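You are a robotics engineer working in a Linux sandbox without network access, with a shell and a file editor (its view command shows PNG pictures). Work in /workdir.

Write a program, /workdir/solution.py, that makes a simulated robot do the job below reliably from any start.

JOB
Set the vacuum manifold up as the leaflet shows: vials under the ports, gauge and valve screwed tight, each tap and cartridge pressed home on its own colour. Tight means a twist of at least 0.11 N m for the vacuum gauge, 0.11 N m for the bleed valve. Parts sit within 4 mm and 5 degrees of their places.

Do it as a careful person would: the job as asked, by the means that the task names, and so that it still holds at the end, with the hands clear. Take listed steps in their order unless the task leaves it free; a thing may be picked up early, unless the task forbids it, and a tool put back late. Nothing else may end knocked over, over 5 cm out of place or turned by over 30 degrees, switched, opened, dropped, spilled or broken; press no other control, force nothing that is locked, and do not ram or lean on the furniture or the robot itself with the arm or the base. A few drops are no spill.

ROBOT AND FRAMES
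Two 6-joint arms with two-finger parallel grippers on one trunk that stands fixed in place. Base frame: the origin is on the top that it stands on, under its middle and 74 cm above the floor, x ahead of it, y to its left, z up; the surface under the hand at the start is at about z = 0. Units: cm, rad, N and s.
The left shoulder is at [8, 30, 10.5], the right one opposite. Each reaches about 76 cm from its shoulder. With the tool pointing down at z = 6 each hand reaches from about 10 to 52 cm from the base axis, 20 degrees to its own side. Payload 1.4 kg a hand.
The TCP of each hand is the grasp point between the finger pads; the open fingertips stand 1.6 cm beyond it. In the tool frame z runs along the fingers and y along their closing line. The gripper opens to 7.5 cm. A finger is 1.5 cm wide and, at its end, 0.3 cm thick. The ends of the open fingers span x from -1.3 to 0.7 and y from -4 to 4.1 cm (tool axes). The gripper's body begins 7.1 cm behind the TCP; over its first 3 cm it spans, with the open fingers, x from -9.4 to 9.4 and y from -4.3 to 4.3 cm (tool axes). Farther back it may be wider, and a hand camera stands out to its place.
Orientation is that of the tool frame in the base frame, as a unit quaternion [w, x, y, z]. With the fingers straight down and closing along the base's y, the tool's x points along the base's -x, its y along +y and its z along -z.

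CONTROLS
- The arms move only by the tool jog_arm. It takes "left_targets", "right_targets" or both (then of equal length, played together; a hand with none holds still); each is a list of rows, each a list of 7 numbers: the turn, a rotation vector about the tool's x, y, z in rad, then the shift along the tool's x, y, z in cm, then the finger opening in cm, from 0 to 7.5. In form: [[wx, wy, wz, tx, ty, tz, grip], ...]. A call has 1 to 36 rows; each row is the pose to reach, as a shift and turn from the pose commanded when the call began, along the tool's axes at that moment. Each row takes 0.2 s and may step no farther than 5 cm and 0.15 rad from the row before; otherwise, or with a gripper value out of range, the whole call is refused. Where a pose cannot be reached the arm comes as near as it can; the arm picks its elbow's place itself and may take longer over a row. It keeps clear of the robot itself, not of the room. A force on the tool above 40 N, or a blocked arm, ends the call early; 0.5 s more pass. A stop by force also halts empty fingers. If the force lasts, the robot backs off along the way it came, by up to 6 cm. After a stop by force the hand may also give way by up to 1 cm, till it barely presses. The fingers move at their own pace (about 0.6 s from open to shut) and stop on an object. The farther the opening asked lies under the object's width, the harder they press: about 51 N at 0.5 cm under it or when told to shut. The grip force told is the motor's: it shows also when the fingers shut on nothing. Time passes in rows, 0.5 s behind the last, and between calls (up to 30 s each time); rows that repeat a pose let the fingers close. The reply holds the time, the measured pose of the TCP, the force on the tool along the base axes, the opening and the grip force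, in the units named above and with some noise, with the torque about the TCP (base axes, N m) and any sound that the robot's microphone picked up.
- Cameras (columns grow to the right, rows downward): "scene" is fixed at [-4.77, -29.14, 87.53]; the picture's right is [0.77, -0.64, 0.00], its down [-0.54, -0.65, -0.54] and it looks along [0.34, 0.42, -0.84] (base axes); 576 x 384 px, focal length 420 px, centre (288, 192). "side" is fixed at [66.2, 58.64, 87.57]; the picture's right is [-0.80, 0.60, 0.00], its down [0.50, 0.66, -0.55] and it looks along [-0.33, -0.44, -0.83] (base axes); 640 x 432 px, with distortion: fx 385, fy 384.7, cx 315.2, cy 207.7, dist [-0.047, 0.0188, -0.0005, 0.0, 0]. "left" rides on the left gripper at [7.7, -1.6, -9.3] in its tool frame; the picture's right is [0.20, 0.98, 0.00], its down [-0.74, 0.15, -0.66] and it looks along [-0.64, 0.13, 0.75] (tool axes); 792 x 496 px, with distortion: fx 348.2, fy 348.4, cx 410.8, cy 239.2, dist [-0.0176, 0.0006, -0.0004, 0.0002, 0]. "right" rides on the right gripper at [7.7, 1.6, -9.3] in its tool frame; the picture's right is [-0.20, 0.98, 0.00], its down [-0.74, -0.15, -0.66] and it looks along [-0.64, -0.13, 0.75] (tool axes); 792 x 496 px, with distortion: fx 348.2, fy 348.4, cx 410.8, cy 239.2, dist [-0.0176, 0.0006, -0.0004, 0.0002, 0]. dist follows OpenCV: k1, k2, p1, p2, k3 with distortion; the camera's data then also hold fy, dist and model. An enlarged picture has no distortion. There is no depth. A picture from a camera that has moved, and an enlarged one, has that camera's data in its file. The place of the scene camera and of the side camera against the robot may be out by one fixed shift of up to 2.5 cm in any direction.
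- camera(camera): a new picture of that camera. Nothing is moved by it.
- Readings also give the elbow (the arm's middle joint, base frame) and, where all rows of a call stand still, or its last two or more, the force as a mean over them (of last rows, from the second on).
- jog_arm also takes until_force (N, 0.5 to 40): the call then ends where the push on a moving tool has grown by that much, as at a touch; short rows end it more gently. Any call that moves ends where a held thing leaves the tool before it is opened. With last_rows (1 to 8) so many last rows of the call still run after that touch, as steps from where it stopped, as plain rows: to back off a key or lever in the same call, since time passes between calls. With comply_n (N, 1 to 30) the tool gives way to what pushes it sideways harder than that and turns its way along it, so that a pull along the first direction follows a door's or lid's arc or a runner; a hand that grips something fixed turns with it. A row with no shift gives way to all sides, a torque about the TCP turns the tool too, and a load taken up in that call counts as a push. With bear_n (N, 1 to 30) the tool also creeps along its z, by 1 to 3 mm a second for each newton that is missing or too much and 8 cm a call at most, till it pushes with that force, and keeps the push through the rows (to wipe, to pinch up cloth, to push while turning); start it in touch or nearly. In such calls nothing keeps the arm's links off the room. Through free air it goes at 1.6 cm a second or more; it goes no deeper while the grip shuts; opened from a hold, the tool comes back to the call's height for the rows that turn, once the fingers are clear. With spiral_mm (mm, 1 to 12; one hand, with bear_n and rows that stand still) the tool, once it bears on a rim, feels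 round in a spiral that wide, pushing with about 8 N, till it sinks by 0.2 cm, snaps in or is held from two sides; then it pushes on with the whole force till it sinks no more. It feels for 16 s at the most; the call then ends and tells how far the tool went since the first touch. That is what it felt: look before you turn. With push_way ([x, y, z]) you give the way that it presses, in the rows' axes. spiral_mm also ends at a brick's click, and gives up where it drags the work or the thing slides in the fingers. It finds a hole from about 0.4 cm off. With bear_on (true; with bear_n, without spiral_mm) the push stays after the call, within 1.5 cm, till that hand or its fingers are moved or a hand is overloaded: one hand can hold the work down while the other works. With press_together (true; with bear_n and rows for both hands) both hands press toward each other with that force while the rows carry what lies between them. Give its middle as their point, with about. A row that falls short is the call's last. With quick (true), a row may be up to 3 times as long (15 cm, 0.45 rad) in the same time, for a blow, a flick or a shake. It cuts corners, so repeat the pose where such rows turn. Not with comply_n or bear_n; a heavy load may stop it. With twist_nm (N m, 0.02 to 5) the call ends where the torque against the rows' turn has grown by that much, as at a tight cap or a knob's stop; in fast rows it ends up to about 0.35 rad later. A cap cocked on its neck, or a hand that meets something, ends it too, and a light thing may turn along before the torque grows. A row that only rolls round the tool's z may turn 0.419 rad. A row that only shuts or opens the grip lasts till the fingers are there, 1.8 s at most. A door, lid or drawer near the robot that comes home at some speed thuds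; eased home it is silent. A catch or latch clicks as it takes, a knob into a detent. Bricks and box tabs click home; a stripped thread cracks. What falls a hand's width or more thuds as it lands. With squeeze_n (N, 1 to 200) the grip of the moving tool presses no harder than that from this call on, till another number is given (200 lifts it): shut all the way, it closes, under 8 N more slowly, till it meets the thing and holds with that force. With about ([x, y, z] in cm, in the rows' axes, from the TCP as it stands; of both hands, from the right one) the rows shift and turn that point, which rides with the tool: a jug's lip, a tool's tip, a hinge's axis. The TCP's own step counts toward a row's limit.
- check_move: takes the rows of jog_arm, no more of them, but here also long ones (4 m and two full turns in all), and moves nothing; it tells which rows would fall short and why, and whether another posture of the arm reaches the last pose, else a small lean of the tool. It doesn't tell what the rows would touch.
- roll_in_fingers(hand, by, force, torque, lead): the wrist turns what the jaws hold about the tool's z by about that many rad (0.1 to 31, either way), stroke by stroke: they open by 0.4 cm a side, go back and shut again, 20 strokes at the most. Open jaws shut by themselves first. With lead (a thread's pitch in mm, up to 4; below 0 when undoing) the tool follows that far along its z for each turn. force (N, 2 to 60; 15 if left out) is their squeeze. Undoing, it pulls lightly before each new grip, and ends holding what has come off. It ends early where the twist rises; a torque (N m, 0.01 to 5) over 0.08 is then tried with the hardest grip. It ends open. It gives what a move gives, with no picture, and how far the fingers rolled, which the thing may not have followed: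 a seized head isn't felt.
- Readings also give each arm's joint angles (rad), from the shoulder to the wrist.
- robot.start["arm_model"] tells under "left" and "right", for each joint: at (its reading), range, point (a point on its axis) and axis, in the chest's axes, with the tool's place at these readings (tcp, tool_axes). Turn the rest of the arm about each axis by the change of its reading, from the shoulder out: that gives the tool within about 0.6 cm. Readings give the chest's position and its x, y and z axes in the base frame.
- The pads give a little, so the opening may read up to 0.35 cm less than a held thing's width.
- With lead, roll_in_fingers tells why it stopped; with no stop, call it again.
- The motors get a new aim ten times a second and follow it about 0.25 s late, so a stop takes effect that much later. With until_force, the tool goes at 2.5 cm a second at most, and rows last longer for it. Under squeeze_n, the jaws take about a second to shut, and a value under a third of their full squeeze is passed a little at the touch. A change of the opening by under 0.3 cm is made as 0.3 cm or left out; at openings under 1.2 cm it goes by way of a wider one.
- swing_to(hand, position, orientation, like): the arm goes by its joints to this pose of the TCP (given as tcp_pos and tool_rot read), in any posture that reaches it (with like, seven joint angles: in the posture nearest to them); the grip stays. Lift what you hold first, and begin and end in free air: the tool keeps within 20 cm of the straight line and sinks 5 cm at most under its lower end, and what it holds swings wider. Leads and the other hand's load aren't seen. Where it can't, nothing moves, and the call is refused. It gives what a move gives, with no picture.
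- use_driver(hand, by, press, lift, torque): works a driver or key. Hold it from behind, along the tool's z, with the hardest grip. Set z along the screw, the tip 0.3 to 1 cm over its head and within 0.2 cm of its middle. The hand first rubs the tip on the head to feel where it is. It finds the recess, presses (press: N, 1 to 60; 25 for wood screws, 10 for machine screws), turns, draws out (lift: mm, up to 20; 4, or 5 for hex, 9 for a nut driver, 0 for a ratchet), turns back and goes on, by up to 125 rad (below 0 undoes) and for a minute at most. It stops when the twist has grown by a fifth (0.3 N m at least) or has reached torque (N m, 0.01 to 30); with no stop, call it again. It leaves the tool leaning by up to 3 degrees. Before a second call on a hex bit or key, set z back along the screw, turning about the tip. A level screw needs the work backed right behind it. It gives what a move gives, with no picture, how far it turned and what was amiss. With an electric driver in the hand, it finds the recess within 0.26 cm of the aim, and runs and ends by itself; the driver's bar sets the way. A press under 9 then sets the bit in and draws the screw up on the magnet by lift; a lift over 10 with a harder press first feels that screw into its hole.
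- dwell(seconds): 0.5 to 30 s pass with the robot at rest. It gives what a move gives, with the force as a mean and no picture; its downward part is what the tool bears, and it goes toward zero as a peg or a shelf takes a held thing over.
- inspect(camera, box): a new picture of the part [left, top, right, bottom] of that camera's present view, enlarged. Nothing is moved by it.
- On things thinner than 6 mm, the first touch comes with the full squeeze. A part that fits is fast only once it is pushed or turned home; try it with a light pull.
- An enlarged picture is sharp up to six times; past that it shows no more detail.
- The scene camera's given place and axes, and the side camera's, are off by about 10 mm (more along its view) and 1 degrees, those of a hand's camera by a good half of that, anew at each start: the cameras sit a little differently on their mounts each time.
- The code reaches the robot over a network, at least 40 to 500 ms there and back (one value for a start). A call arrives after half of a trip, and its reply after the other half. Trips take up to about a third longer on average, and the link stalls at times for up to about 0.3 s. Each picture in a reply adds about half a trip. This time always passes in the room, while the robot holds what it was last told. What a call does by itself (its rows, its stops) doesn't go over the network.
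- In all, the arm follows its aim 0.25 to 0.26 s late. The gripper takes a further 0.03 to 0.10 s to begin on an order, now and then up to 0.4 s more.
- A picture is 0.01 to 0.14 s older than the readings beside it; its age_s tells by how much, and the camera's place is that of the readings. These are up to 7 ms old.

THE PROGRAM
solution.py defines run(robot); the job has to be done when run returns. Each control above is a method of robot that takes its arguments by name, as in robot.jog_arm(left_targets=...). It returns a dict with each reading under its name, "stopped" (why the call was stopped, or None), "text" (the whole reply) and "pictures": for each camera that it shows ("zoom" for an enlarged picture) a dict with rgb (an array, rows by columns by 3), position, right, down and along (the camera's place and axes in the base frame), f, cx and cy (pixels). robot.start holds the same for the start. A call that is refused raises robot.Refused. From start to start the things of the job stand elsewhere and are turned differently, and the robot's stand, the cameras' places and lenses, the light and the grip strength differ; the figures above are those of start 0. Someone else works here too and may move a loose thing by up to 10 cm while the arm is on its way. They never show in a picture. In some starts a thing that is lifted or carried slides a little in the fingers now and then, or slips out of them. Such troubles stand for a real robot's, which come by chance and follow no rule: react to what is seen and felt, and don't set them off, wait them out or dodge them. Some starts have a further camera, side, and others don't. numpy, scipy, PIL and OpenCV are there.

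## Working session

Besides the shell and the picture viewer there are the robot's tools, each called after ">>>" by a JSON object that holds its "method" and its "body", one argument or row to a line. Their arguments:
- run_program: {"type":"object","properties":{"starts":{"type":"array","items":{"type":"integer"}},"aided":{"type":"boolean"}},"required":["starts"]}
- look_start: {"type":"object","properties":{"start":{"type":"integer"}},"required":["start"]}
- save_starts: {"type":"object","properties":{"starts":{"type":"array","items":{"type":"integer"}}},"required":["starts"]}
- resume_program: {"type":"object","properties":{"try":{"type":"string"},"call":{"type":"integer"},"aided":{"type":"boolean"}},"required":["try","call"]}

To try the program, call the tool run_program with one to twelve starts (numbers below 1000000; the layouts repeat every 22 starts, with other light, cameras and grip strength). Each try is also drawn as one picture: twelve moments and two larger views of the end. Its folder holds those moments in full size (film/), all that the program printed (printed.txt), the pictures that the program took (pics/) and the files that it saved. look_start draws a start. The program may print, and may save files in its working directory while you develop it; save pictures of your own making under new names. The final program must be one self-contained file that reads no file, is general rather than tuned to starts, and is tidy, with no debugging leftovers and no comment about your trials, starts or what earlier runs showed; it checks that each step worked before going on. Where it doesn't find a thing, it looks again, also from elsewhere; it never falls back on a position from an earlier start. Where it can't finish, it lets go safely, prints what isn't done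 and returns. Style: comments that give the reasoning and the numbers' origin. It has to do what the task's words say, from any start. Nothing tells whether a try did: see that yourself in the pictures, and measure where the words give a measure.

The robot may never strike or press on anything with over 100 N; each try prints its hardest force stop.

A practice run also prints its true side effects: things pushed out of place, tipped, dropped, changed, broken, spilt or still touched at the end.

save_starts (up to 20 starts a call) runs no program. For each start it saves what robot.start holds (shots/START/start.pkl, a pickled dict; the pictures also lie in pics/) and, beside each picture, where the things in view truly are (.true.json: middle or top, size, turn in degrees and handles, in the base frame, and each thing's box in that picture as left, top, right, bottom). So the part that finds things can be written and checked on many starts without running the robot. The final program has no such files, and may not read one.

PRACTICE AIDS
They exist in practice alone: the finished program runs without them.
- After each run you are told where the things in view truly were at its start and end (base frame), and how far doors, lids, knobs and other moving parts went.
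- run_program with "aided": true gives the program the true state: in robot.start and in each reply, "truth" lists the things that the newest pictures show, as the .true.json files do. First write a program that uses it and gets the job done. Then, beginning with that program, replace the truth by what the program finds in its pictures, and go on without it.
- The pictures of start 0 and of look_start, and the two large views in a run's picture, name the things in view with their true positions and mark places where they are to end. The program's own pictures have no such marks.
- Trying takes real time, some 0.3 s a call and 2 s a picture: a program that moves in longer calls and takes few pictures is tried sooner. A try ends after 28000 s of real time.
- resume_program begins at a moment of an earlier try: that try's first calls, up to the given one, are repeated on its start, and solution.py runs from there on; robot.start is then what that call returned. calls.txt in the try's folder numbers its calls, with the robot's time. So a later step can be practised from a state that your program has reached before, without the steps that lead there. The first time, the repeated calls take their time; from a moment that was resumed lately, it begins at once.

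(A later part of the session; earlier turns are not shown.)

```bash
cd /workdir; cat src/k_hands.py
```

```text
from j_survey import *  #dev
from harness import trace, tw, said, truth  #dev


# ======================================================================================
# Taking things up and putting them down
# ======================================================================================

def covariance_in(M, about, covariance):
    """A covariance of twists in the frame about, as one of twists in the frame M."""
    A = adjoint(inv(M) @ about)
    return A @ covariance @ A.T


def outer_points(thing, M):
    return apply(M, thing.balls[::len(thing.balls) // 30 + 1, :3])


def is_between_jaws(arm, thing):
    """The pads give by up to 0.35 cm."""
    return max(thing.width - 0.5, 0.1) < arm.opening < thing.width + 0.3


PAD = np.array([0, 0, 0.7])         # the middle of what the pads grip with
# How far a thing may sit in the jaws from where it was meant to (tool axes): the pads hold it best across.
IN_JAWS = spread([1.5, 4, 1.5], [0.2, 0.06, 0.2])
Grasp = collections.namedtuple("Grasp", "cost tool opening grip width")


class Hands(Scout):
    def close_up(self, arm, P, margin):
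        middle = (P.min(0) + P.max(0)) / 2
        radius = norm(P - middle, axis=1).max() + margin
        return self.eyes.take(arm, middle, radius) if radius < 9 else self.eyes.take(arm)

    def sought(self, thing, M, picture, prior, far=0.0, enough=0.5, in_front=()):
        """Fit a thing to one picture. If it does not score enough where it is expected, try up to far cm round there."""
        screens = [*self.world.screens(picture, [thing]), *in_front]
        reach = min(0.1 + 2.5 * point_doubt(thing.balls[:, :3], prior), 1)
        best = fit(thing.shape, M, [picture], prior, narrowing(reach, 0.1), lambda p: screens)
        if best.score < enough and far:
            for guess in slide(thing.shape, M, picture, far, screens, 2):
                # The slide is across the picture; the prior tells how much of it is depth.
                ray = apply(inv(M), middle_of(thing, guess)) - apply(inv(M), picture.pose[:3, 3])
                move, stiff = (inv(M) @ guess)[:3, 3], np.linalg.inv(covariance_in(shift(middle_of(thing, M)) @ pose(M[:3, :3]), M, prior)[3:, 3:])
                guess = M @ shift(move - ray * (ray @ stiff @ move) / (ray @ stiff @ ray))
                result = fit(thing.shape, guess, [picture], prior, narrowing(reach, 0.1), lambda p: screens)
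                best = result if result.score > best.score + 0.1 else best
        trace(f"{thing.name} {best.score:.2f} {best.seen}", picture, (thing, best.pose))  #dev
        return best

    def post(self, arm, P, solids, merit):
        """Bring a hand to where its camera shows the points P past the solids. merit(sides): what a side is worth."""
        middle = P.mean(0)
        Q, cameras = (np.concatenate([[now], new]) for now, new in zip((arm.q, arm.model.camera(arm.q)), self.eyes.lookouts(arm, middle)))
        rays = cameras[:, :3, 3] - middle
        worth = merit(unit(rays)) * np.minimum(28 / norm(rays, axis=1), 1) ** 0.7 - 0.05 * np.abs(Q - arm.q).max(1)
        worth[0] *= 1.4         # staying saves a move
        k = np.flatnonzero(worth > 0)
        gap, low = self.world.room(arm, Q[k], arm.grip, 2, load=carried(arm))
        k = k[(gap >= np.where(k, 2, 1)) & (low > HEADROOM)]
        k = k[np.argsort(-worth[k] * RANDOM.uniform(0.5, 1, len(k)) * (1 + (k == 0)))[:120]]
        worth = worth[k] * self.eyes.shown(arm.side, cameras[k], P, arm.grip, [s for s in solids if s.gap(middle) < 45]).mean(1)
        for n in np.argsort(-worth)[:5]:
            if k[n] == 0 or self.go(arm, Q[k[n]], None):
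                log("   post", arm.side, "stays" * int(k[n] == 0), len(Q), len(k), "worth", round(worth[n], 2), "far", round(norm(rays[k[n]])), "up", round(unit(rays[k[n]])[2], 2))  #dev
                return

    def hover(self, arm, thing, tool, opening):
        """Go to where the hand's camera shows a thing: just short of the grip, as the arm errs alike there."""
        backs = np.array([d * unit(EZ - share * tool[:3, 2]) for d in (9, 6.5, 4, 2.8) for share in (0, 0.6, 2, 20)])
        Q, reach = arm.model.solve(shift(backs) @ tool)
        gap, low = self.world.room(arm, Q, opening, 1, self.world.arms.values())
        P, screens = outer_points(thing, thing.pose), self.world.opaque([thing])
        shown = self.eyes.shown(arm.side, arm.model.camera(Q), P, opening, screens).mean(1)
        shown *= (reach > 0.03) & (gap > 0.05)
        k = ((shown + 0.04 * backs[:, 2] + 0.5 * gap) * (shown > 0.45)).argmax()
        if shown[k] > 0.45:
            return self.reach(arm, shift(backs[k]) @ tool, opening)
        self.park(arm.mate)
        self.post(arm, P, screens, lambda sides: sides[:, 2])

    def best_grip(self, arm, thing, costs, lift=4, extra=None):
        """The cheapest grip on a thing where it is. costs: what each of its grips will cost later on."""
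        found = []
        for askew in (False, True):
            options = Options(self.world, arm, thing, thing.pose, True, lift, np.isfinite(costs), extra, askew)
            k = (options.cost + costs).argmin()
            found.append(Grasp(options.cost[k] + costs[k], options.tool[k], options.opening[k], options.grip[k],
                               GRIPS[thing.kind].widths[k]))
            stands = thing.kind not in KINDS or thing.pose[2, 2] > 0.8
            if options.cost[k] < 4.5 or stands:
                break
        return min(found, key=lambda grasp: grasp.cost)

    def grasp(self, arm, thing, costs, lift):
        """Look at a thing closely and shut the jaws on it."""
        def chosen(extra=None):
            grasp = self.best_grip(arm, thing, costs, lift, extra)
            if np.isinf(grasp.cost):
                raise NoWay(f"no grip on the {thing.name}")
            thing.failed.append((arm.side, grasp.tool))
            return grasp

        grasp = chosen()
        self.hover(arm, thing, grasp.tool, grasp.opening)
        picture = self.close_up(arm, outer_points(thing, thing.pose), 2)
        prior = spread([3, 3, 8], [0.25, 0.25, 0.08]) if thing.kind in KINDS else spread([0.6, 0.6, 2], [0.3, 0.3, 0.08])
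        result = self.sought(thing, thing.pose, picture, covariance_in(thing.pose, shift(middle_of(thing)), prior), 2)
        log("take", thing.name, arm.side, "slant", round(np.degrees(angle_between(grasp.grip[:3, 2], -EZ))), "width", grasp.width, "open", round(grasp.opening, 1), "askew", round(np.degrees(norm(to_twist(inv(thing.pose @ grasp.grip) @ grasp.tool)[:3]))), "score", round(result.score, 2), result.seen, "moved", middle_of(thing, result.pose) - middle_of(thing), "at", middle_of(thing))  #dev
        wrong = thing.colour and paint_on(thing, result.pose, [View(picture, picture.robot)]) < 0.08
        log("   paint", thing.colour and round(paint_on(thing, result.pose, [View(picture, picture.robot)]), 2))  #dev
        # A plate that was moved by one pitch of its holes still fits by half: that calls for a second look, once.
        least = 0.38 if thing.kind in KINDS or len(thing.failed) > 1 else 0.62
        if result.score < least or result.seen < 15 or wrong:
            thing.pose = None
            raise Trouble(f"the {thing.name} is not where it was seen")
        thing.failed.pop()
        thing.pose = result.pose
        grasp = chosen(lambda tools, Q: 1.2 * np.abs(Q - arm.q).max(1))
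        thing.width, arm.grip = grasp.width, grasp.opening
        self.close_on(arm, thing, grasp.tool, HOLDS[thing.kind][3])
        thing.holder, thing.grip, thing.misses, arm.load = arm, grasp.grip, 0, thing
        return grasp.tool

    def take(self, arm, thing, costs):
        arm.move(shift(0, 0, 3.5) @ self.grasp(arm, thing, costs, 4), 0.7, False)
        meant, thing.snaps = thing.grip, 0
        seen = self.look_at_load(arm)
        thing.failed.pop()
        if thing.kind not in KINDS and (not seen or norm((thing.grip - meant)[:3, 3]) > 0.9):
            self.put_back(arm)
            raise Trouble(f"the {thing.name} has slid in the jaws")

    def close_on(self, arm, thing, tool, squeeze):
        """Lower the open jaws round a thing, to this tool pose, and shut them."""
        top = max(s.centre[2] + s.extent[2] for s in thing.solids) - tool[2, 3] + TIP + 0.5
        above, spare = shift(0, 0, np.clip(top, 1.5, 4)) @ tool, (arm.grip - thing.width) / 2
        for _ in range(3):
            glide(self.world, arm, above)
            arm.settle(above, PAD, min(0.4 * spare, 0.2), 4)
            arm.move(shift(0, 0, -0.05) @ tool, 0.45, False)
            first = miss = arm.miss(tool, PAD)
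            if miss[2] < 0.5:       # else a finger has landed on something
                miss = arm.settle(tool, PAD, 0.15, 3, 1.3, False)
            log("   close on", first, miss, "spare", round(spare, 2))  #dev
            if miss[2] < 0.2 and norm(miss) < 0.4:
                break
        else:
            arm.move(above, free=False)
            thing.pose = thing.pose if thing.kind in KINDS else None
            raise Trouble(f"the jaws do not get round the {thing.name}")
        arm.set_grip(0, squeeze)
        log("   opening", arm.opening, "want", thing.width)  #dev
        if not is_between_jaws(arm, thing):
            arm.set_grip(thing.width + 2 * spare)
            arm.move(above, free=False)
            thing.pose = thing.pose if thing.kind in KINDS else None
            raise Trouble(f"the jaws have not shut on the {thing.name} as they should")

    def check_load(self, arm):
        if not is_between_jaws(arm, arm.load):
            raise Trouble(f"the {arm.load.name} is not in the jaws as it should be")

    def look_at_load(self, arm):
        """See how the thing sits in the jaws, and tell whether it was seen. If it has slid, then downward."""
        thing = arm.load
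        self.check_load(arm)
        picture = self.close_up(arm, outer_points(thing, arm.tool @ inv(thing.grip)), 1.5)
        tool, best = arm.model.tool(picture.q), Fit(None, None, 0, -1)
        for slid in (0, 0.8, 1.6, 2.4, 3.2)[:3 if thing.kind in KINDS else 5]:
            if best.score < 0.6:
                result = self.sought(thing, shift(0, 0, -slid) @ tool @ inv(thing.grip), picture,
                                     covariance_in(np.eye(4), thing.grip, IN_JAWS), 1.5 * (slid == 0))
                best = result if result.score > best.score + 0.08 else best
        log("   in hand", round(best.score, 2), best.seen, tw(to_twist(inv(tool) @ best.pose @ thing.grip)), "opening", arm.opening)  #dev
        seen = best.score > (0.35 if thing.kind in KINDS else 0.45)
        if seen:
            thing.grip = inv(best.pose) @ tool
        return seen

    def let_go(self, arm, M=None, spare=0.45):
        """Open the jaws and draw them up off the thing, which stays at M."""
        thing = arm.load
        thing.pose = arm.tool @ inv(thing.grip) if M is None else M
        arm.set_grip(thing.width + 2 * spare)
        thing.holder = arm.load = None
        self.draw_off(arm, thing)

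    def draw_off(self, arm, thing):
        top = max(s.centre[2] + s.extent[2] for s in thing.solids) - arm.tool[2, 3] + TIP + 0.6
        # Straight up may be out of reach or blocked: then back along the fingers.
        best = []
        for share in (0, 0.7, 20):
            Q, reach = arm.model.solve(shift(np.outer(np.linspace(0.4, np.clip(top, 2, 5), 8), unit(EZ - share * arm.tool[:3, 2]))) @ arm.tool)
            gap = self.world.room(arm, Q, arm.grip, 0.5)[0]
            Q = Q[:np.argmax(np.r_[(reach < 0.01) | (gap < min(gap[0], 0.2) - 0.15), True])]
            best = Q if len(Q) > len(best) else best
        if len(best):
            arm.follow(best, False)

    def put_down(self, arm, tool, M):
        """Lay or stand the load on the bench, at M."""
        thing = arm.load
        thing.failed.append((arm.side, tool))
        self.reach(arm, shift(0, 0, 2.5) @ tool)
        self.look_at_load(arm)
        # What has slid in the jaws is to touch the bench all the same, unless the hand would do so first.
        low = self.world.room(arm, arm.model.solve(tool)[0][None], arm.opening)[1][0]
        arm.move(shift(0, 0, -min(foot_height(thing, tool @ inv(thing.grip)) + 0.1, low)) @ tool, 0.35, False)
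        self.check_load(arm)
        self.let_go(arm, M)
        thing.failed.pop()

    def put_back(self, arm):
        """Leave the load just as it was found."""
        thing = arm.load
        tool = thing.pose @ thing.grip
        if norm((arm.tool - tool)[:2, 3]) > 2:
            self.reach(arm, shift(0, 0, 2.5) @ tool)
        arm.move(shift(0, 0, -0.1) @ tool, 0.35, False)
        self.let_go(arm, thing.pose)
```

```bash
cd /workdir; cat src/j_survey.py
```

```text
from i_find import *  #dev
from harness import log  #dev


# ======================================================================================
# The first look round: calibrate both arms and picture the whole bench
# ======================================================================================

def point_doubt(points, covariance):
    """The largest standard deviation (cm) of points of a thing whose pose has this covariance."""
    J = np.concatenate([-skew(points), np.broadcast_to(np.eye(3), (len(points), 3, 3))], 2)
    return np.sqrt(np.einsum("nij,jk,nik->n", J, covariance, J).max() / 3)


class Scout:
    def __init__(self, robot):
        self.world, self.survey, self.sounds = World(), Survey(), Sounds()
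        self.world.arms = self.arms = {side: Arm(robot, model, self.sounds) for side, model in self.survey.arms.items()}
        self.arms["left"].mate, self.arms["right"].mate = self.arms["right"], self.arms["left"]
        self.eyes = Eyes(robot, self.world, self.survey)
        self.pictures, self.sighted, self.calibrating = [], set(), True
        add = self.world.add
        self.holders, self.leaflet = add(Thing("holders", holders_shape())), add(Thing("leaflet", leaflet_shape()))
        self.rack, self.cover = add(Thing("rack", rack_shape())), add(Thing("cover", cover_shape()))
        self.walls, self.unseen = add(Thing("walls", walls_shape())), add(Thing("unseen", unseen_shape()))
        self.unseen.pose, self.tank = np.eye(4), add(Thing("tank", tank_shape()))
        self.vials = [add(Thing(f"vial {k + 1}", vial_shape(), "vial")) for k in range(5)]
        self.fittings = [add(Thing("gauge", gauge_shape())), add(Thing("valve", valve_shape()))]
        self.taps, self.cartridges = ([add(Thing(f"{name} {kind}", shape(colour), kind, name)) for name, colour in COLOURS.items()]
                                      for kind, shape in (("tap", tap_shape), ("cartridge", cartridge_shape)))
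        self.parts = self.vials + self.fittings + self.taps + self.cartridges

    def nearest(self, point):
        return self.arms["left" if point[1] > 0 else "right"]

    def park(self, arm):
        if np.abs(arm.q - arm.parked).max() > 0.1:
            self.go(arm, arm.parked, None)

    def reach(self, arm, M, opening=None):
        """Travel to a tool pose. The other arm makes way if it has to."""
        def gap():
            return self.world.room(arm, arm.model.solve(M)[0][None], arm.grip, 2, self.world.things.values())[0]

        if arm.mate.load is None and gap() < 2:
            self.park(arm.mate)
        for last in (False, True):
            try:
                if gap() < -0.5:
                    raise NoWay(f"the {arm.mate.side} arm is in the way")
                return travel(self.world, arm, M, opening)
            except NoWay:
                if last or arm.mate.load is not None:
                    raise
                self.park(arm.mate)

    def go(self, arm, q, opening=7.5):
        """Take an arm to a posture, and tell whether it has got there."""
        try:
            travel(self.world, arm, arm.model.tool(q), opening)
        except Trouble:
            return False
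        return True

    def snap(self, arm):
        picture = self.eyes.take(arm)
        self.pictures.append(picture)
        if self.calibrating:
            if len(self.survey.finger_sightings[arm.side]) < 5:
                self.sight_fingers(picture)
            for thing in (self.holders, self.cover, self.rack):
                self.sight(thing, picture)
            self.solve()
        return picture

    def sight_fingers(self, picture):
        """The fingers in a picture tie the camera to the place where things are gripped."""
        shape, tool = fingers_shape(picture.opening), self.survey.arms[picture.side].tool(picture.q)
        first = not self.survey.finger_sightings[picture.side]
        guesses = slide(shape, tool, picture, 1.5, keep=3) if first else [tool]
        result = max((fit(shape, M, [picture], spread(1, 0.7), narrowing(0.6 if first else 0.2, 0.06))
                      for M in guesses), key=lambda r: r.score)
        if result.score > 0.5:
            self.survey.add_fingers(picture, result)

    def sight(self, thing, picture):
        if (thing, picture) in self.sighted:
            return
        screens, result = self.world.screens(picture, [thing]), None
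        if thing.mark is not None:
            outline = Outline(picture, thing.shape, thing.pose, screens)
            if len(outline.points) < 0.3 * outline.all or norm(thing.pose[:3, 3] - picture.pose[:3, 3]) > 55:
                return
            doubt = self.survey.doubt(picture.side, picture.q, thing.pose, thing.mark)
            reach = 0.25 + 2.5 * point_doubt(outline.points, doubt)
            if reach < 1.3:
                result = fit(thing.shape, thing.pose, [picture], 4 * doubt + spread(0.3, 0.1),
                             narrowing(reach, 0.12), lambda p: screens)
                # Once it lies on the right edges, the picture alone is to speak.
                result = fit(thing.shape, result.pose, [picture], spread(3, 1), (0.15, 0.1), lambda p: screens)
        if result is None or result.score < 0.5:
            result = find_pattern(thing, picture, screens) if thing.kind in PATTERNS else None
        if result is None or (thing.mark is not None and norm(result.pose[:3, 3] - thing.pose[:3, 3]) > 9):
            return
        if thing.mark is None:
            if result.score < 0.6 or result.seen < 150:
                return
            thing.mark = Mark(result.pose)
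        self.sighted.add((thing, picture))
        self.survey.add(picture, thing.mark, result)

    def solve(self):
        self.survey.solve(3)
        for thing in self.world.things.values():
            if thing.mark is not None:
                thing.pose = thing.mark.pose
        for picture in self.pictures:
            before = picture.pose
            self.survey.update(picture)
            picture.robot = [s.moved(picture.pose @ inv(before)) for s in picture.robot]
        if self.holders.pose is not None:
            self.walls.pose = self.holders.pose
            # An arm is parked folded and turned outward, the right one only as far as the wall lets it.
            self.arms["right"].parked[0] = np.interp(self.walls.pose[1, 3], [-35, -27, -10], [-1, -0.6, 0])

    def find_holders(self):
        """The right hand starts beside them. Till they are found, it keeps to the room that it started in."""
        arm = self.arms["right"]
        beside = arm.tool[1, 3]
        self.walls.pose = flat(40, beside + 27)
        for each in self.arms.values():
            each.anchor(each.read - [0, 0.4, 0, 0.15, 0, 0])
        self.park(self.arms["left"])
        patch = np.array(list(itertools.product(np.linspace(-11, 11, 5), np.linspace(-13, 26, 7), [2])))
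        for off in (24, 24, 10, 38, 24, 0):
            P = patch + [40, beside + off, 0]
            Q = self.eyes.viewpoints(arm, P.mean(0), (28, 40), (50, 90))
            worth = self.eyes.shown(arm.side, arm.model.camera(Q), P, arm.grip).mean(1) + RANDOM.uniform(0, 0.2, len(Q))
            if any(self.go(arm, q) for q in Q[np.argsort(-worth)[:4]]):
                self.snap(arm)
            if self.holders.mark is not None:
                return
        raise Trouble("the holder blocks were not found")

    def calibration_view(self, arm):
        """Go where a sighting of a known thing tells most about the arm's flaws."""
        marked = [t for t in (self.holders, self.cover, self.rack) if t.mark is not None]
        Q = self.eyes.viewpoints(arm, [t.pose[:3, 3] + [0, 0, 3] for t in marked], (20, 42), (30, 90), 300)
        cameras, worth = arm.model.camera(Q), np.zeros(len(Q))
        for thing in marked:
            P = apply(thing.pose, thing.shape.edges[::12, :3])
            share = self.eyes.shown(arm.side, cameras, P, arm.grip).mean(1)
            far = norm(cameras[:, :3, 3] - thing.pose[:3, 3], axis=1)
            # A whole thing seen from 25 cm gives its pose to about 0.15 degrees and 0.04 cm.
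            sharp = np.linalg.inv(spread(0.15, 0.04)) * (share ** 2 * (share > 0.55) * (25 / far) ** 3)[:, None, None]
            gain = np.linalg.slogdet(np.eye(6) + sharp @ self.survey.doubt(arm.side, Q, thing.pose, thing.mark))[1]
            worth = np.maximum(worth, gain) + 0.2 * np.minimum(worth, gain)
        for k in np.argsort(0.3 * np.abs(Q - arm.q).max(1) - worth)[:4]:
            if self.go(arm, Q[k]):
                return self.snap(arm)

    def bench_points(self):
        x, y = np.meshgrid(np.arange(9, 68, 2.5), np.arange(-34, 76, 2.5) + self.holders.pose[1, 3])
        P = np.c_[x.ravel(), y.ravel(), np.full(x.size, 0.8)]
        local = apply(inv(self.holders.pose), P)
        solids = self.world.fixed + self.holders.solids
        return P[(np.min([s.gap(P) for s in solids], 0) > 0.5) & ~((local[:, 0] > 20) & (np.abs(local[:, 1] - 25) < 23))]

    def covering_view(self, arm, P, distance=(24, 45), elevation=(45, 90), but=()):
        """Take the picture that adds most to what the pictures so far show of the points P."""
        solids = [s for t in self.world.things.values() if t.kind not in ("unseen", "vial", "walls") and t not in but
                  for s in t.solids]

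        def sights(side, cameras):
            rays = cameras[:, None, :3, 3] - P
            sharp = np.minimum(1.35 * distance[0] / norm(rays, axis=2), 1) ** 2 * np.minimum(unit(rays)[..., 2] / 0.6, 1)
            return self.eyes.shown(side, cameras, P, 7.5, solids) * sharp, unit(rays)

        had = [sights(p.side, p.pose[None]) for p in self.pictures]
        lack = np.exp(-1.2 * sum((w[0] for w, _ in had), np.zeros(len(P))))
        Q = self.eyes.viewpoints(arm, RANDOM.choice(P, 60, p=lack / lack.sum()), distance, elevation, 70)
        if not len(Q):
            return
        worth, rays = sights(arm.side, arm.model.camera(Q))
        for w, known in had:        # a second look from the same side tells little
            worth = worth * (1 - 0.7 * w * ((rays * known).sum(2) > 0.93))
        worth = worth @ lack
        for k in np.argsort(-worth / (1 + 0.05 * np.abs(Q - arm.q).max(1)))[:4]:
            if self.go(arm, Q[k]):
                self.snap(arm)
                return

    def look_at(self, P, count, **options):
        arm = self.nearest(P.mean(0))
        if norm(arm.mate.tool[:2, 3] - P.mean(0)[:2]) < 35:
            self.park(arm.mate)
        for _ in range(count):
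            self.covering_view(arm, P, **options)

    def views(self, but=()):
        return [View(p, self.world.screens(p, but)) for p in self.pictures]

    def find_big(self, thing, low, high, foot):
        thing.pose = None
        views = self.views()
        if thing is self.leaflet:       # it stands behind the holders
            guesses = [self.holders.pose @ flat(x, y, yaw) for x in (15.5, 19) for y in (22, 25, 28) for yaw in (-0.05, 0.05)]
        else:
            guesses = tank_guesses(views, low, high) if thing is self.tank else plate_guesses(thing, views, low, high, foot)
        if thing is self.tank and thing.last_pose is not None:
            guesses.append(thing.last_pose)
        result = fit_big(thing, guesses, views, self.world)
        if result.score < 0.6 and thing.kind in ("rack", "cover") and not foot and norm(high - low) < 90:
            guesses = fallen_guesses(thing, views, (low + high) * [0.5, 0.5, 0] + 8 * EZ)
            fallen = fit_big(thing, guesses, views, self.world, False)
            result = fallen if fallen.score > result.score + 0.05 else result
        log("big", thing.name, round(result.score, 2), result.seen, result.pose is not None and (result.pose[:2, 3], round(np.degrees(yaw_of(result.pose)))))  #dev
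        if result.score > 0.3:
            thing.pose, thing.score = result.pose, result.score

    def search(self, things, P, rounds=6, foot=0.0):
        """Find these things near the points P in the pictures so far, and take more pictures till they are sure."""
        low, high = np.r_[P.min(0)[:2] - 5, 0.6], np.r_[P.max(0)[:2] + 5, P[:, 2].max() + 6.3]
        big, parts = ([t for t in things if (t.kind in KINDS) == small] for small in (False, True))
        for thing in things:
            thing.pose = None
        for thing in big:
            for k in range(rounds):
                self.find_big(thing, low - 8, high + 8, foot)
                if thing.pose is not None and (k or thing.score > 0.6):
                    break
                if thing.pose is None:
                    for side in SIDES:
                        self.look_over(P, side, 2)
                else:       # once it is roughly known, picture all its corners at once
                    corners = apply(thing.pose, np.vstack([apply(s.M, lattice(-s.half, s.half, 2 * s.half.min()).reshape(-1, 3))
                                                           for s in thing.shape.solids[:4 - 3 * (thing is self.leaflet)]]))
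                    self.look_at(corners[::len(corners) // 60 + 1], 2, distance=(30, 45), elevation=(30, 70), but=[thing])
            if self.calibrating and thing in (self.rack, self.cover) and thing.pose is not None:
                thing.mark = Mark(thing.pose)
                for picture in self.pictures:
                    self.sight(thing, picture)
                self.solve()
        if self.tank.pose is not None and self.leaflet.pose is not None:
            self.unseen.pose = None
        for k in range(rounds):
            unsure = [t for t in parts if t.pose is None or (t.score < SURE and k < 2)]
            if not unsure:
                break
            for thing in unsure:
                thing.pose = None
            hints = find_parts(self.world, self.views(), unsure, low, high)
            log("parts", [(t.name, None if t.pose is None else round(float(t.score), 2)) for t in unsure if t.score < SURE or t.pose is None], len(hints))  #dev
            missing = any(t.pose is None for t in parts)
            if k == rounds - 1 or (k and not missing):
                break
            hints.sort(key=lambda point: point[1])
            while hints:        # one picture serves all places near each other
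                near = [point for point in hints if norm(point - hints[0]) < 16]
                hints = [point for point in hints if norm(point - hints[0]) >= 16]
                self.look_at(np.vstack([point + [[0, 0, 0.8], [0.7, 0, 0.3], [-0.7, 0, 0.3]] for point in near]), 2,
                             distance=(19, 28), but=[t for t in parts if t.score < SURE])
            for side in SIDES if missing and k else ():
                self.look_over(P, side, 2)

    def look_over(self, P, side, count):
        own = P[P[:, 1] * SIDES[side] > -3]
        if len(own):
            self.look_at(own, count)

    def look_round(self):
        self.find_holders()
        P = self.bench_points()
        for side in ("right", "left"):
            arm = self.arms[side]
            for _ in range(4):
                self.calibration_view(arm)
            self.look_over(P, side, 2 + (P[:, 1] * SIDES[side] > -3).sum() // 150)
            for _ in range(5):
                self.calibration_view(arm)
            if side == "right":
                self.park(arm)
        for picture in self.pictures:
            for thing in (self.holders, self.cover):
                self.sight(thing, picture)
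        self.solve()
        self.search([self.leaflet, self.tank, self.rack] + [self.cover] * (self.cover.pose is None) + self.parts, P)
        self.calibrating = False
        for thing in (self.leaflet, self.tank):
            if thing.pose is None:
                raise Trouble(f"the {thing.name} was not found")
```

```bash
cd /workdir; cat src/f_arm.py src/e_world.py
```

```text
from e_world import *  #dev


# ======================================================================================
# Moving a soft arm with friction to a fraction of a millimetre
# ======================================================================================

# Measured on the arms, joint by joint.
STIFFNESS = np.array([80, 80, 80, 10, 10, 10.0])                        # N m for each rad that a joint lags
PLAY = np.array([0.0039, 0.001, 0.0004, 0.0012, 0.0015, 0.0021])        # rad by which a link trails its motor
# A motor trails its aim (rad) by its friction, by an offset, and by a sag that grows with the lever of the weight.
LAG = np.array([[0.0063, 0, 0], [0.0106, -0.006, 0.017], [0.0135, -0.005, 0.005], [0.013, -0.001, -0.002],
                [0.015, 0, 0], [0.014, 0, 0]])
FLEX = 0.085            # under a load, a link gives way against its motor by this share of the motor's lag
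MOST_WIND = np.array([0.2, 0.2, 0.2, 0.5, 0.5, 0.5])                    # rad of lag, beyond which the arm counts as blocked
WEIGHTS = {"cover": 3.4, "rack": 1.5, "gauge": 0.8, "valve": 0.8}       # N, by the sag that they cause
SCATTER = 0.0035        # rad. Joints stick and slip, so any move ends about this far off, and no smaller one can be made.


class Trouble(Exception):
    """A step did not go as planned. The job looks again and tries anew."""


class NoWay(Trouble):
    """A move that cannot be made. Nothing has moved."""


class Stopped(Trouble):
    """The robot has ended a move early."""


class Sounds:
    """How often a push fit was heard to take, and where the moving hand was each time that one came out."""

    def __init__(self):
        self.snaps, self.pops = 0, []


class Arm:
    """q: the joints' angles less their play. aim: the joints of the pose that was last commanded."""

    def __init__(self, robot, model, sounds):
        self.robot, self.model, self.side, self.sounds = robot, model, model.side, sounds
        self.lag, self.lag_doubt = LAG.copy(), np.tile(np.diag([0.002, 0.006, 0.009]) ** 2, (6, 1, 1))
        self.way = np.zeros(6)
        self.q = self.read = self.aim = joints_of(self.side, robot.start[self.side + "_joint angles"])
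        self.grip, self.adrift, self.load = 7.5, True, None
        self.mate = None                    # the other arm
        self.planned = []                   # postures that the other arm is to keep clear of
        self.parked = np.array([1.25 * (self.side == "left"), -0.45, 1.4, 1.2, 0, 0])
        self.take(robot.start)

    def take(self, reply):
        read = joints_of(self.side, reply[self.side + "_joint angles"])
        pull, friction, moved = self.aim - self.sag(read) - read, self.lag[:, 0], read - self.read
        self.way = np.where((np.abs(pull) > 0.6 * friction) & (np.abs(moved) > 2 * PLAY), np.sign(pull),
                            np.clip(self.way + moved / PLAY, -1, 1))
        strain = pull - np.clip(pull, -friction, friction) + self.bearing(read)
        self.read, self.q = read, read - PLAY * self.way - FLEX * strain
        self.opening = reply[self.side + "_opening"]
        self.force, self.torque = (np.array(reply[self.side + name]) for name in ("_wrist_force", "_torque"))

    def note(self, reply):
        """Take in the reply to a move. A stop sets the commanded pose of both arms to the measured one."""
        for arm in (self, self.mate):
            if reply["stopped"]:
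                arm.aim, arm.adrift = joints_of(arm.side, reply[arm.side + "_joint angles"]), True
            arm.take(reply)
        heard = str(reply.get("heard"))
        self.sounds.snaps += heard.count("snap")
        self.sounds.pops += [self.tool[:3, 3]] * heard.count("pop")

    @property
    def tool(self):
        return self.model.tool(self.q)

    def lag_terms(self, q, way):
        return np.c_[way, np.ones(6), np.r_[0, self.model.weight(q), 0, 0]]

    def wind(self, q, point):
        """By how much each joint has to be wound up for each newton that a point on the tool presses down with."""
        return -jacobian(self.side, q, point)[..., 5, :] / 100 / STIFFNESS

    def strength(self, q, point):
        """How hard that point can press (N)."""
        wind = self.wind(q, point)
        room = np.minimum(np.where(wind > 0, Q_HIGH - q, q - Q_LOW) - 0.02, MOST_WIND)
        return (np.maximum(room, 0.02) / (np.abs(wind) + 1e-6)).min(-1)

    def is_cramped(self, Q):
        """Whether the robot would refuse these postures, as the hand's camera or motor comes near the arm's foot."""
        camera, motor = np.moveaxis(apply(forward(self.side, Q), [[9, -2 * SIDES[self.side], -11], [-4.4, 0, -10]]), -2, 0)
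        foot = cone(0, 12, 1e-3, x=6, y=30 * SIDES[self.side])
        return (foot.gap(camera) < 9) | (foot.gap(motor) < 13.6)

    def bearing(self, q):
        """The wind that bears the load's weight."""
        weight = 0 if self.load is None else WEIGHTS.get(self.load.kind, 0)
        return -weight * self.wind(q, apply(inv(self.load.grip), 2.4 * EZ)) if weight else np.zeros(6)

    def sag(self, q):
        return (self.lag * self.lag_terms(q, np.zeros(6))).sum(1) + self.bearing(q)

    def links(self, F, margins):
        out = []
        for k, radius in zip((1, 2, 3), LINK_RADIUS + np.array(margins)):
            out += [rod(F[k][:3, 3], F[k + 1][:3, 3], radius), cone(-radius, radius, radius).moved(F[k + 1])]
        return out

    def solids(self, q=None):
        """What of the arm hides things from a camera."""
        F = self.model.frames(self.q if q is None else q)
        hand = hand_solids(round(self.opening, 1)) + [box((0, 10.6), span(3.6), (-13, -9.7))]
        return self.links(F, [0, 0, 0]) + [s.moved(F[-1]) for s in hand]

    def berth(self, q):
        """What the other arm keeps out of. The robot itself refuses to bring a wrist within 5 cm of an upper arm."""
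        F = self.model.frames(q)
        load = [] if self.load is None else self.load.shape.placed(F[-1] @ inv(self.load.grip))
        hand = box((-11.5, 13), span(8), (-17, TIP + 2)).moved(F[-1])
        return self.links(F, [4, 3, 2.5]) + [cone(-10, 8, 9).moved(F[0]), hand] + load

    def anchor(self, q=None):
        """Rows count from the commanded pose, which is not told after a stop. A swing sets it anew."""
        q = np.clip(self.read + self.sag(self.read) if q is None else q, Q_LOW + 0.004, Q_HIGH - 0.004)
        M, self.aim, self.adrift = forward(self.side, q), q, False
        try:
            self.note(self.robot.swing_to(hand=self.side, position=M[:3, 3].tolist(), like=reading_of(self.side, q),
                                          orientation=np.roll(Rotation.from_matrix(M[:3, :3]).as_quat(), 1).tolist()))
        except self.robot.Refused:      # the stop has left the command at about the measured pose
            self.aim = self.read

    def jog(self, rows, aim, **options):
        """Send rows that end at the joint angles aim. Where they are cut short, the commanded pose is not known."""
        rows = np.c_[rows, np.full(len(rows), self.grip)].tolist()
        try:
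            reply, self.aim = self.robot.jog_arm(**{self.side + "_targets": rows}, **options), aim
        except self.robot.Refused as refusal:
            raise NoWay(f"the robot refused: {refusal}")
        self.note(reply)
        short = re.search(r"short by ([\d.]+) cm and ([\d.]+) rad", reply["text"])
        self.adrift |= bool(short)
        if reply["stopped"] or short and (float(short[1]) > 0.3 or float(short[2]) > 0.04):
            self.aim = self.read
            raise Stopped(f"the {self.side} arm stopped: {reply['stopped'] or short[0]}")

    def send(self, aims, **options):
        """Command these joint angles, one row each, with more rows between them where a step is too long."""
        aims = np.vstack([self.aim, np.clip(aims, Q_LOW + 0.004, Q_HIGH - 0.004)])
        while True:
            poses = forward(self.side, aims)
            steps = to_twist(inv(poses[:-1]) @ poses[1:])
            long = np.flatnonzero((norm(steps[:, :3], axis=1) > 0.135) | (norm(steps[:, 3:], axis=1) > 4.8))
            if not len(long):
                break
            aims = np.insert(aims, long + 1, (aims[long] + aims[long + 1]) / 2, 0)
        at = 0
        while at < len(aims) - 1:
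            rows = to_twist(inv(poses[at]) @ poses[at:at + 37])
            fits = norm(np.diff(rows[:, :3], axis=0), axis=1) < 0.149      # far round, rotation vectors part faster
            rows = rows[1:1 + (len(fits) if fits.all() else fits.argmin())]
            at += len(rows)
            self.jog(rows, aims[at], **options)

    def follow(self, Q, free=True, **options):
        """Lead the joints through the angles Q, each by as much as it trails. free: nothing will be touched."""
        if self.adrift:
            self.anchor()
        lead = self.lag[:, 0] + PLAY
        start = last = self.q
        way, aims = np.clip((self.aim - self.sag(start) - start) / lead, -1, 1), []
        for q in Q:
            way, last = np.clip(way + 2 * (q - last) / SCATTER, -1, 1), q
            aims.append(q + self.sag(q) + FLEX * self.bearing(q) + lead * way)
        self.send(aims, **options)
        if free and not self.adrift:        # a Kalman filter for each joint learns its lag from where it has come to rest
            travelled = np.abs(np.array(Q) - start).max(0)
            self.lag_doubt[:, 1, 1] += (0.002 + 0.01 * min(travelled.max(), 0.4)) ** 2
            lags = self.aim - self.read - self.bearing(self.read)
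            for j, terms in enumerate(self.lag_terms(self.read, way)):
                # A lag that is far off the usual one means that the arm has touched something after all.
                if abs(way[j]) == 1 and travelled[j] > SCATTER and abs(lags[j] - LAG[j] @ terms) < 0.035:
                    shared = self.lag_doubt[j] @ terms
                    gain = shared / (terms @ shared + SCATTER ** 2)
                    self.lag[j] += gain * (lags[j] - self.lag[j] @ terms)
                    self.lag_doubt[j] -= np.outer(gain, shared)

    def line(self, M, step=0.5):
        """Joint angles along the straight line from the tool's pose to M."""
        move = to_twist(inv(self.tool) @ M)
        count = int(max(norm(move[3:]) / step, norm(move[:3]) / (0.08 * step))) + 1
        Q, room = self.model.solve(self.tool @ from_twist(np.outer(np.arange(1, count + 1) / count, move)))
        if room[-1] < -0.03:
            raise NoWay(f"the {self.side} arm cannot reach there")
        return np.clip(Q, Q_LOW, Q_HIGH)

    def move(self, M, step=0.5, free=True):
        self.follow(self.line(M, step), free)

    def miss(self, M, point):
        """How far a point on the tool is from where it would be at the tool pose M."""
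        return apply(self.tool, point) - apply(M, point)

    def settle(self, M, point, within, tries, height=0.3, free=True):
        """Bring a point on the tool to where it is at the tool pose M. height: how much that counts against sideways.
        Each joint that moves brings its scatter in, so only those are moved that do more good than that."""
        weights = np.array([4, 4, 4, 1, 1, height])
        for _ in range(tries):
            error = np.r_[to_twist(M @ inv(self.tool))[:3], -self.miss(M, point)] * weights
            if norm(error) < within:
                break
            J, steps = jacobian(self.side, self.q, point) * weights[:, None], []
            for used in np.array(list(itertools.product((0, 1), repeat=6)))[1:]:
                step = np.linalg.solve((J * used).T @ (J * used) + np.eye(6), (J * used).T @ error)
                steps.append((norm(error - J @ step) ** 2 + norm(0.7 * SCATTER * J * used) ** 2, step))
            left, step = min(steps, key=lambda s: s[0])
            if left > norm(error) ** 2:
                break
            self.follow([np.clip(self.q + step, Q_LOW, Q_HIGH)] * 2, free)
            self.adrift |= free and norm(self.miss(M, point)) > 0.45      # the command cannot be where it is thought to be
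        return self.miss(M, point)

    def push(self, forces, point, q=None):
        """Press straight down with a point of the tool that is in touch, in the posture q, with one force (N) after
        the other. Each joint is wound up by its own share of the torque, so no part of the push goes sideways."""
        if self.adrift:
            self.anchor()
        q, aims = self.q if q is None else q, [self.aim]
        for force in forces:
            wind = min(force, self.strength(q, point)) * self.wind(q, point)
            aim = q + self.sag(q) + (1 + FLEX) * wind + np.clip(wind / 0.02, -1, 1) * self.lag[:, 0] / 2
            aims += list(np.linspace(aims[-1], aim, 3 + int(np.abs(aim - aims[-1]).max() / 0.06))[1:])
        self.send(aims[1:])

    def set_grip(self, opening, squeeze=None):
        self.grip = float(np.clip(opening, 0, 7.5))
        for _ in range(2):      # a stop halts the fingers too
            if self.adrift:
                self.anchor()
            with contextlib.suppress(Stopped):
                return self.jog(np.zeros((2, 6)), self.aim, **({} if squeeze is None else {"squeeze_n": squeeze}))
from d_calib import *  #dev


# ======================================================================================
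# The things on the bench, the hand as a cloud of balls, and the room between them
# ======================================================================================

class Thing:
    """Something on the bench. pose is None while it is not known where it is."""

    def __init__(self, name, shape, kind=None, colour=None):
        self.name, self.shape, self.kind, self.colour = name, shape, kind or name, colour
        self.holder = self.grip = None      # the arm that has it, and the tool's pose in the thing's frame
        self.width = 0.0                    # between the jaws that hold it
        self.misses = 0                     # tries to set it in, since it was taken up
        self.presses = self.snaps = 0       # tries to push it home, and the snaps that were heard in them
        self.cleared = 0                    # so many pops had been heard when it was last pushed with full force
        self.regrips = 0                    # times that it was put down on the way
        self.pose = self.mark = self.last_pose = None
        self.failed = []                    # hands and tool poses with which a try went wrong
        self.score = 0.0                    # the share of its edges that showed when it was found

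    @property
    def pose(self):
        return self._pose

    @pose.setter
    def pose(self, M):
        self._pose, self.solids = None, []
        if M is not None:
            self._pose = self.last_pose = trued(M)
            self.solids = self.shape.placed(self._pose)

    def balls(self):
        """Balls (x, y, z, radius) that fill its solids, or for a plate line its rim."""
        out = []
        for s in self.shape.solids:
            a, b, h = s.half
            if not s.is_round:
                r = min(h, 0.5)
                P = rectangle(span(max(a - r, 0)), span(max(b - r, 0)), r - h, int(a * 2) + 1, int(b * 2) + 1, corner=-0.2)
            elif h < 0.6 * a:
                r = max(h, 0.2)
                P = circle(0, 0, 0, max(a - r, 0), 10)
            else:
                r, P = a, line([0, 0, min(a / 2 - h, -0.01)], [0, 0, max(h - a / 2, 0.01)], int(2 * h / a))
            out.append(np.c_[apply(s.M, P[:, :3]), np.full(len(P), r)])
        return np.vstack(out)


# A finger's outline, measured in the hand's own pictures: z, its edge toward -x, and its thickness there.
# The other edge is straight, at x = 0.74, and the pad is flat.
FINGER = np.array([[-6.7, -9.4, 2.4], [-5.5, -9.4, 2.4], [-3.7, -5.0, 1.6], [-1.5, -2.8, 0.7], [0.1, -1.35, 0.42],
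                   [1.07, -0.54, 0.27], [TIP, -0.3, 0.25]])
FINGER_BACK = 0.74


def finger_balls():
    """One finger, with its pad in the plane y = 0."""
    out, z = [], TIP - 0.125
    while z > -6:
        edge, thick = (np.interp(z, FINGER[:, 0], FINGER[:, k]) for k in (1, 2))
        r = thick / 2
        count = 2 + int((FINGER_BACK - edge - thick) / max(thick, 0.4))
        out += [(x, r, z, r) for x in np.linspace(edge + r, FINGER_BACK - r, count)]
        if r > 0.25:        # the balls round the edges off: put the edges back
            out += [(edge + 0.1, 0.1, z, 0.1), (FINGER_BACK - 0.1, thick - 0.1, z, 0.1), (FINGER_BACK - 0.1, 0.1, z, 0.1)]
        z -= 0.3 + 0.3 * thick
    return np.array(out)


FINGER_BALLS = finger_balls()


@functools.lru_cache(maxsize=64)
def hand_balls(side, opening):
    """Fingers, rail, motor and camera. What is far from the fingertips is made fatter, as it errs more."""
    y = -2.0 * SIDES[side]
    rail = [(x, v, -7.9, 1.5) for x in np.linspace(-8.5, -0.3, 6) for v in np.linspace(-3.2, 3.2, 5)]
    motor = [(-4.4, 0, z, 3.6) for z in (-11.5, -14, -16.6)] + [(-8.3, v, -10, 1.8) for v in (-1.5, 1.5)]
    camera = [(x, y + v, z, 1.6) for x, z in ((8.6, -10.5), (9.7, -11.5), (8.6, -12.2)) for v in (-1.1, 1.1)]
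    stalk = [(x, y * x / 9, -12, 2.0) for x in (0.5, 3, 5.5)]
    fingers = [(FINGER_BALLS + [0, opening / 2, 0, 0]) * [1, s, 1, 1] for s in (-1, 1)]
    balls = np.vstack([*fingers, rail, motor, camera, stalk])
    balls[:, 3] += 0.03 * np.maximum(-1.5 - balls[:, 2], 0)
    return balls


@functools.lru_cache(maxsize=64)
def hand_solids(opening):
    """What of the hand hides things from a camera."""
    out = [box((-9.6, 0.8), span(4), (-9, -6.7)), cone(-20, -9, 3.2, x=-4.4)]
    for z0, z1 in ((0.5, TIP), (-0.3, 0.5), (-1.5, -0.3), (-2.6, -1.5), (-3.8, -2.6), (-6.7, -3.8)):
        edge, thick = (np.interp(z0, FINGER[:, 0], FINGER[:, k]) for k in (1, 2))
        out += [box((edge, FINGER_BACK), span(thick / 2, s * (opening + thick) / 2), (z0, z1)) for s in (-1, 1)]
    return out


def room_between(solids, P, radii, cap):
    """The least gap, up to cap, between the solids and each set of balls (P: sets x balls x 3)."""
    least = np.full(P.shape[:2], float(cap)).ravel()
    points, reach = P.reshape(-1, 3), np.tile(radii, len(P))
    low, high = (points - reach[:, None] - cap).T.copy(), (points + reach[:, None] + cap).T.copy()
    first, last = low.min(1, initial=np.inf), high.max(1, initial=-np.inf)
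    for s in solids:
        a, b = s.centre - s.extent, s.centre + s.extent
        if (a < last).all() and (b > first).all():
            near = np.flatnonzero((low[2] < b[2]) & (low[1] < b[1]) & (high[1] > a[1]))
            near = near[(low[0, near] < b[0]) & (high[0, near] > a[0]) & (high[2, near] > a[2])]
            if len(near):
                least[near] = np.minimum(least[near], s.gap(points[near]) - reach[near])
    return least.reshape(P.shape[:2]).min(1)


LINK_RADIUS = 4.6
# Round the upper arm, the forearm and the wrist. The forearm is felt to lean on things that are 7 cm from its axis.
LINK_BALLS = np.r_[np.full(4, 5.5), np.full(6, 7.2), 5.4]


def furniture():
    """The arms' feet and plates, and the scene camera's stand, as the side camera shows them."""
    out = [cone(0, 7, 6.5), cone(7, 90, 5.5), rod(np.array([0, 0, 5.0]), np.array([-6, -6, 60]), 5)]
    for s in SIDES.values():
        out += [box((1, 10.8), span(10.5, 30 * s), (0, 1)), cone(0, 14, 5.2, x=6, y=30 * s)]
    return out


class World:
    def __init__(self):
        self.things, self.arms, self.fixed = {}, {}, furniture()

    def add(self, thing):
        self.things[thing.name] = thing
        return thing

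    def solids(self, but=()):
        return [s for t in self.things.values() if t not in but and t.holder is None for s in t.solids]

    def opaque(self, but=()):
        return [s for t in self.things.values() if t not in but and t.holder is None
                and t.kind not in ("tank", "vial", "unseen") for s in t.solids]

    def screens(self, picture, but=()):
        """All that can hide a thing in this picture."""
        return picture.robot + self.opaque(but)

    def room(self, arm, Q, opening, cap=1.0, but=(), load=None):
        """The least gap round the arm in each of the postures Q, and the height of the hand's lowest point.
        but: things that do not count; an arm among them counts as parked. load: balls that it carries (tool frame)."""
        F = arm.model.frames(Q)
        balls = hand_balls(arm.side, round(float(opening), 1))
        balls = balls if load is None else np.vstack([balls, load])
        P = apply(F[-1], balls[:, :3])
        shoulder, elbow, wrist, hand = (F[k][:, None, :3, 3] for k in (1, 2, 3, 4))
        t = np.linspace(0, 1, 7)[:, None]
        links = np.concatenate([shoulder + t[3:] * (elbow - shoulder), elbow + t[1:] * (wrist - elbow), hand], 1)
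        others = [s for other in self.arms.values() if other is not arm
                  for q in ([other.parked] if other in but else [other.q, *other.planned]) for s in other.berth(q)]
        solids = self.fixed + others + self.solids(but)
        gap = room_between(solids, np.concatenate([P, links], 1), np.r_[balls[:, 3], LINK_BALLS], cap)
        # The hand, and above all its camera, can also meet its own arm.
        big = (balls[:, 3] > 1) & (balls[:, 3] < 3)
        for a, b, size in ((shoulder, elbow, LINK_RADIUS), (elbow, wrist, LINK_RADIUS - 1)):
            along = np.clip(((P[:, big] - a) * (b - a)).sum(2) / ((b - a) ** 2).sum(2), 0, 1)
            own = norm(P[:, big] - a - along[..., None] * (b - a), axis=2) - balls[big, 3] - size
            gap = np.minimum(gap, np.where(own.min(1) < 0, own.min(1), cap))
        return gap, (P[..., 2] - balls[:, 3] - 0.2 * (balls[:, 3] > 1)).min(1)
```

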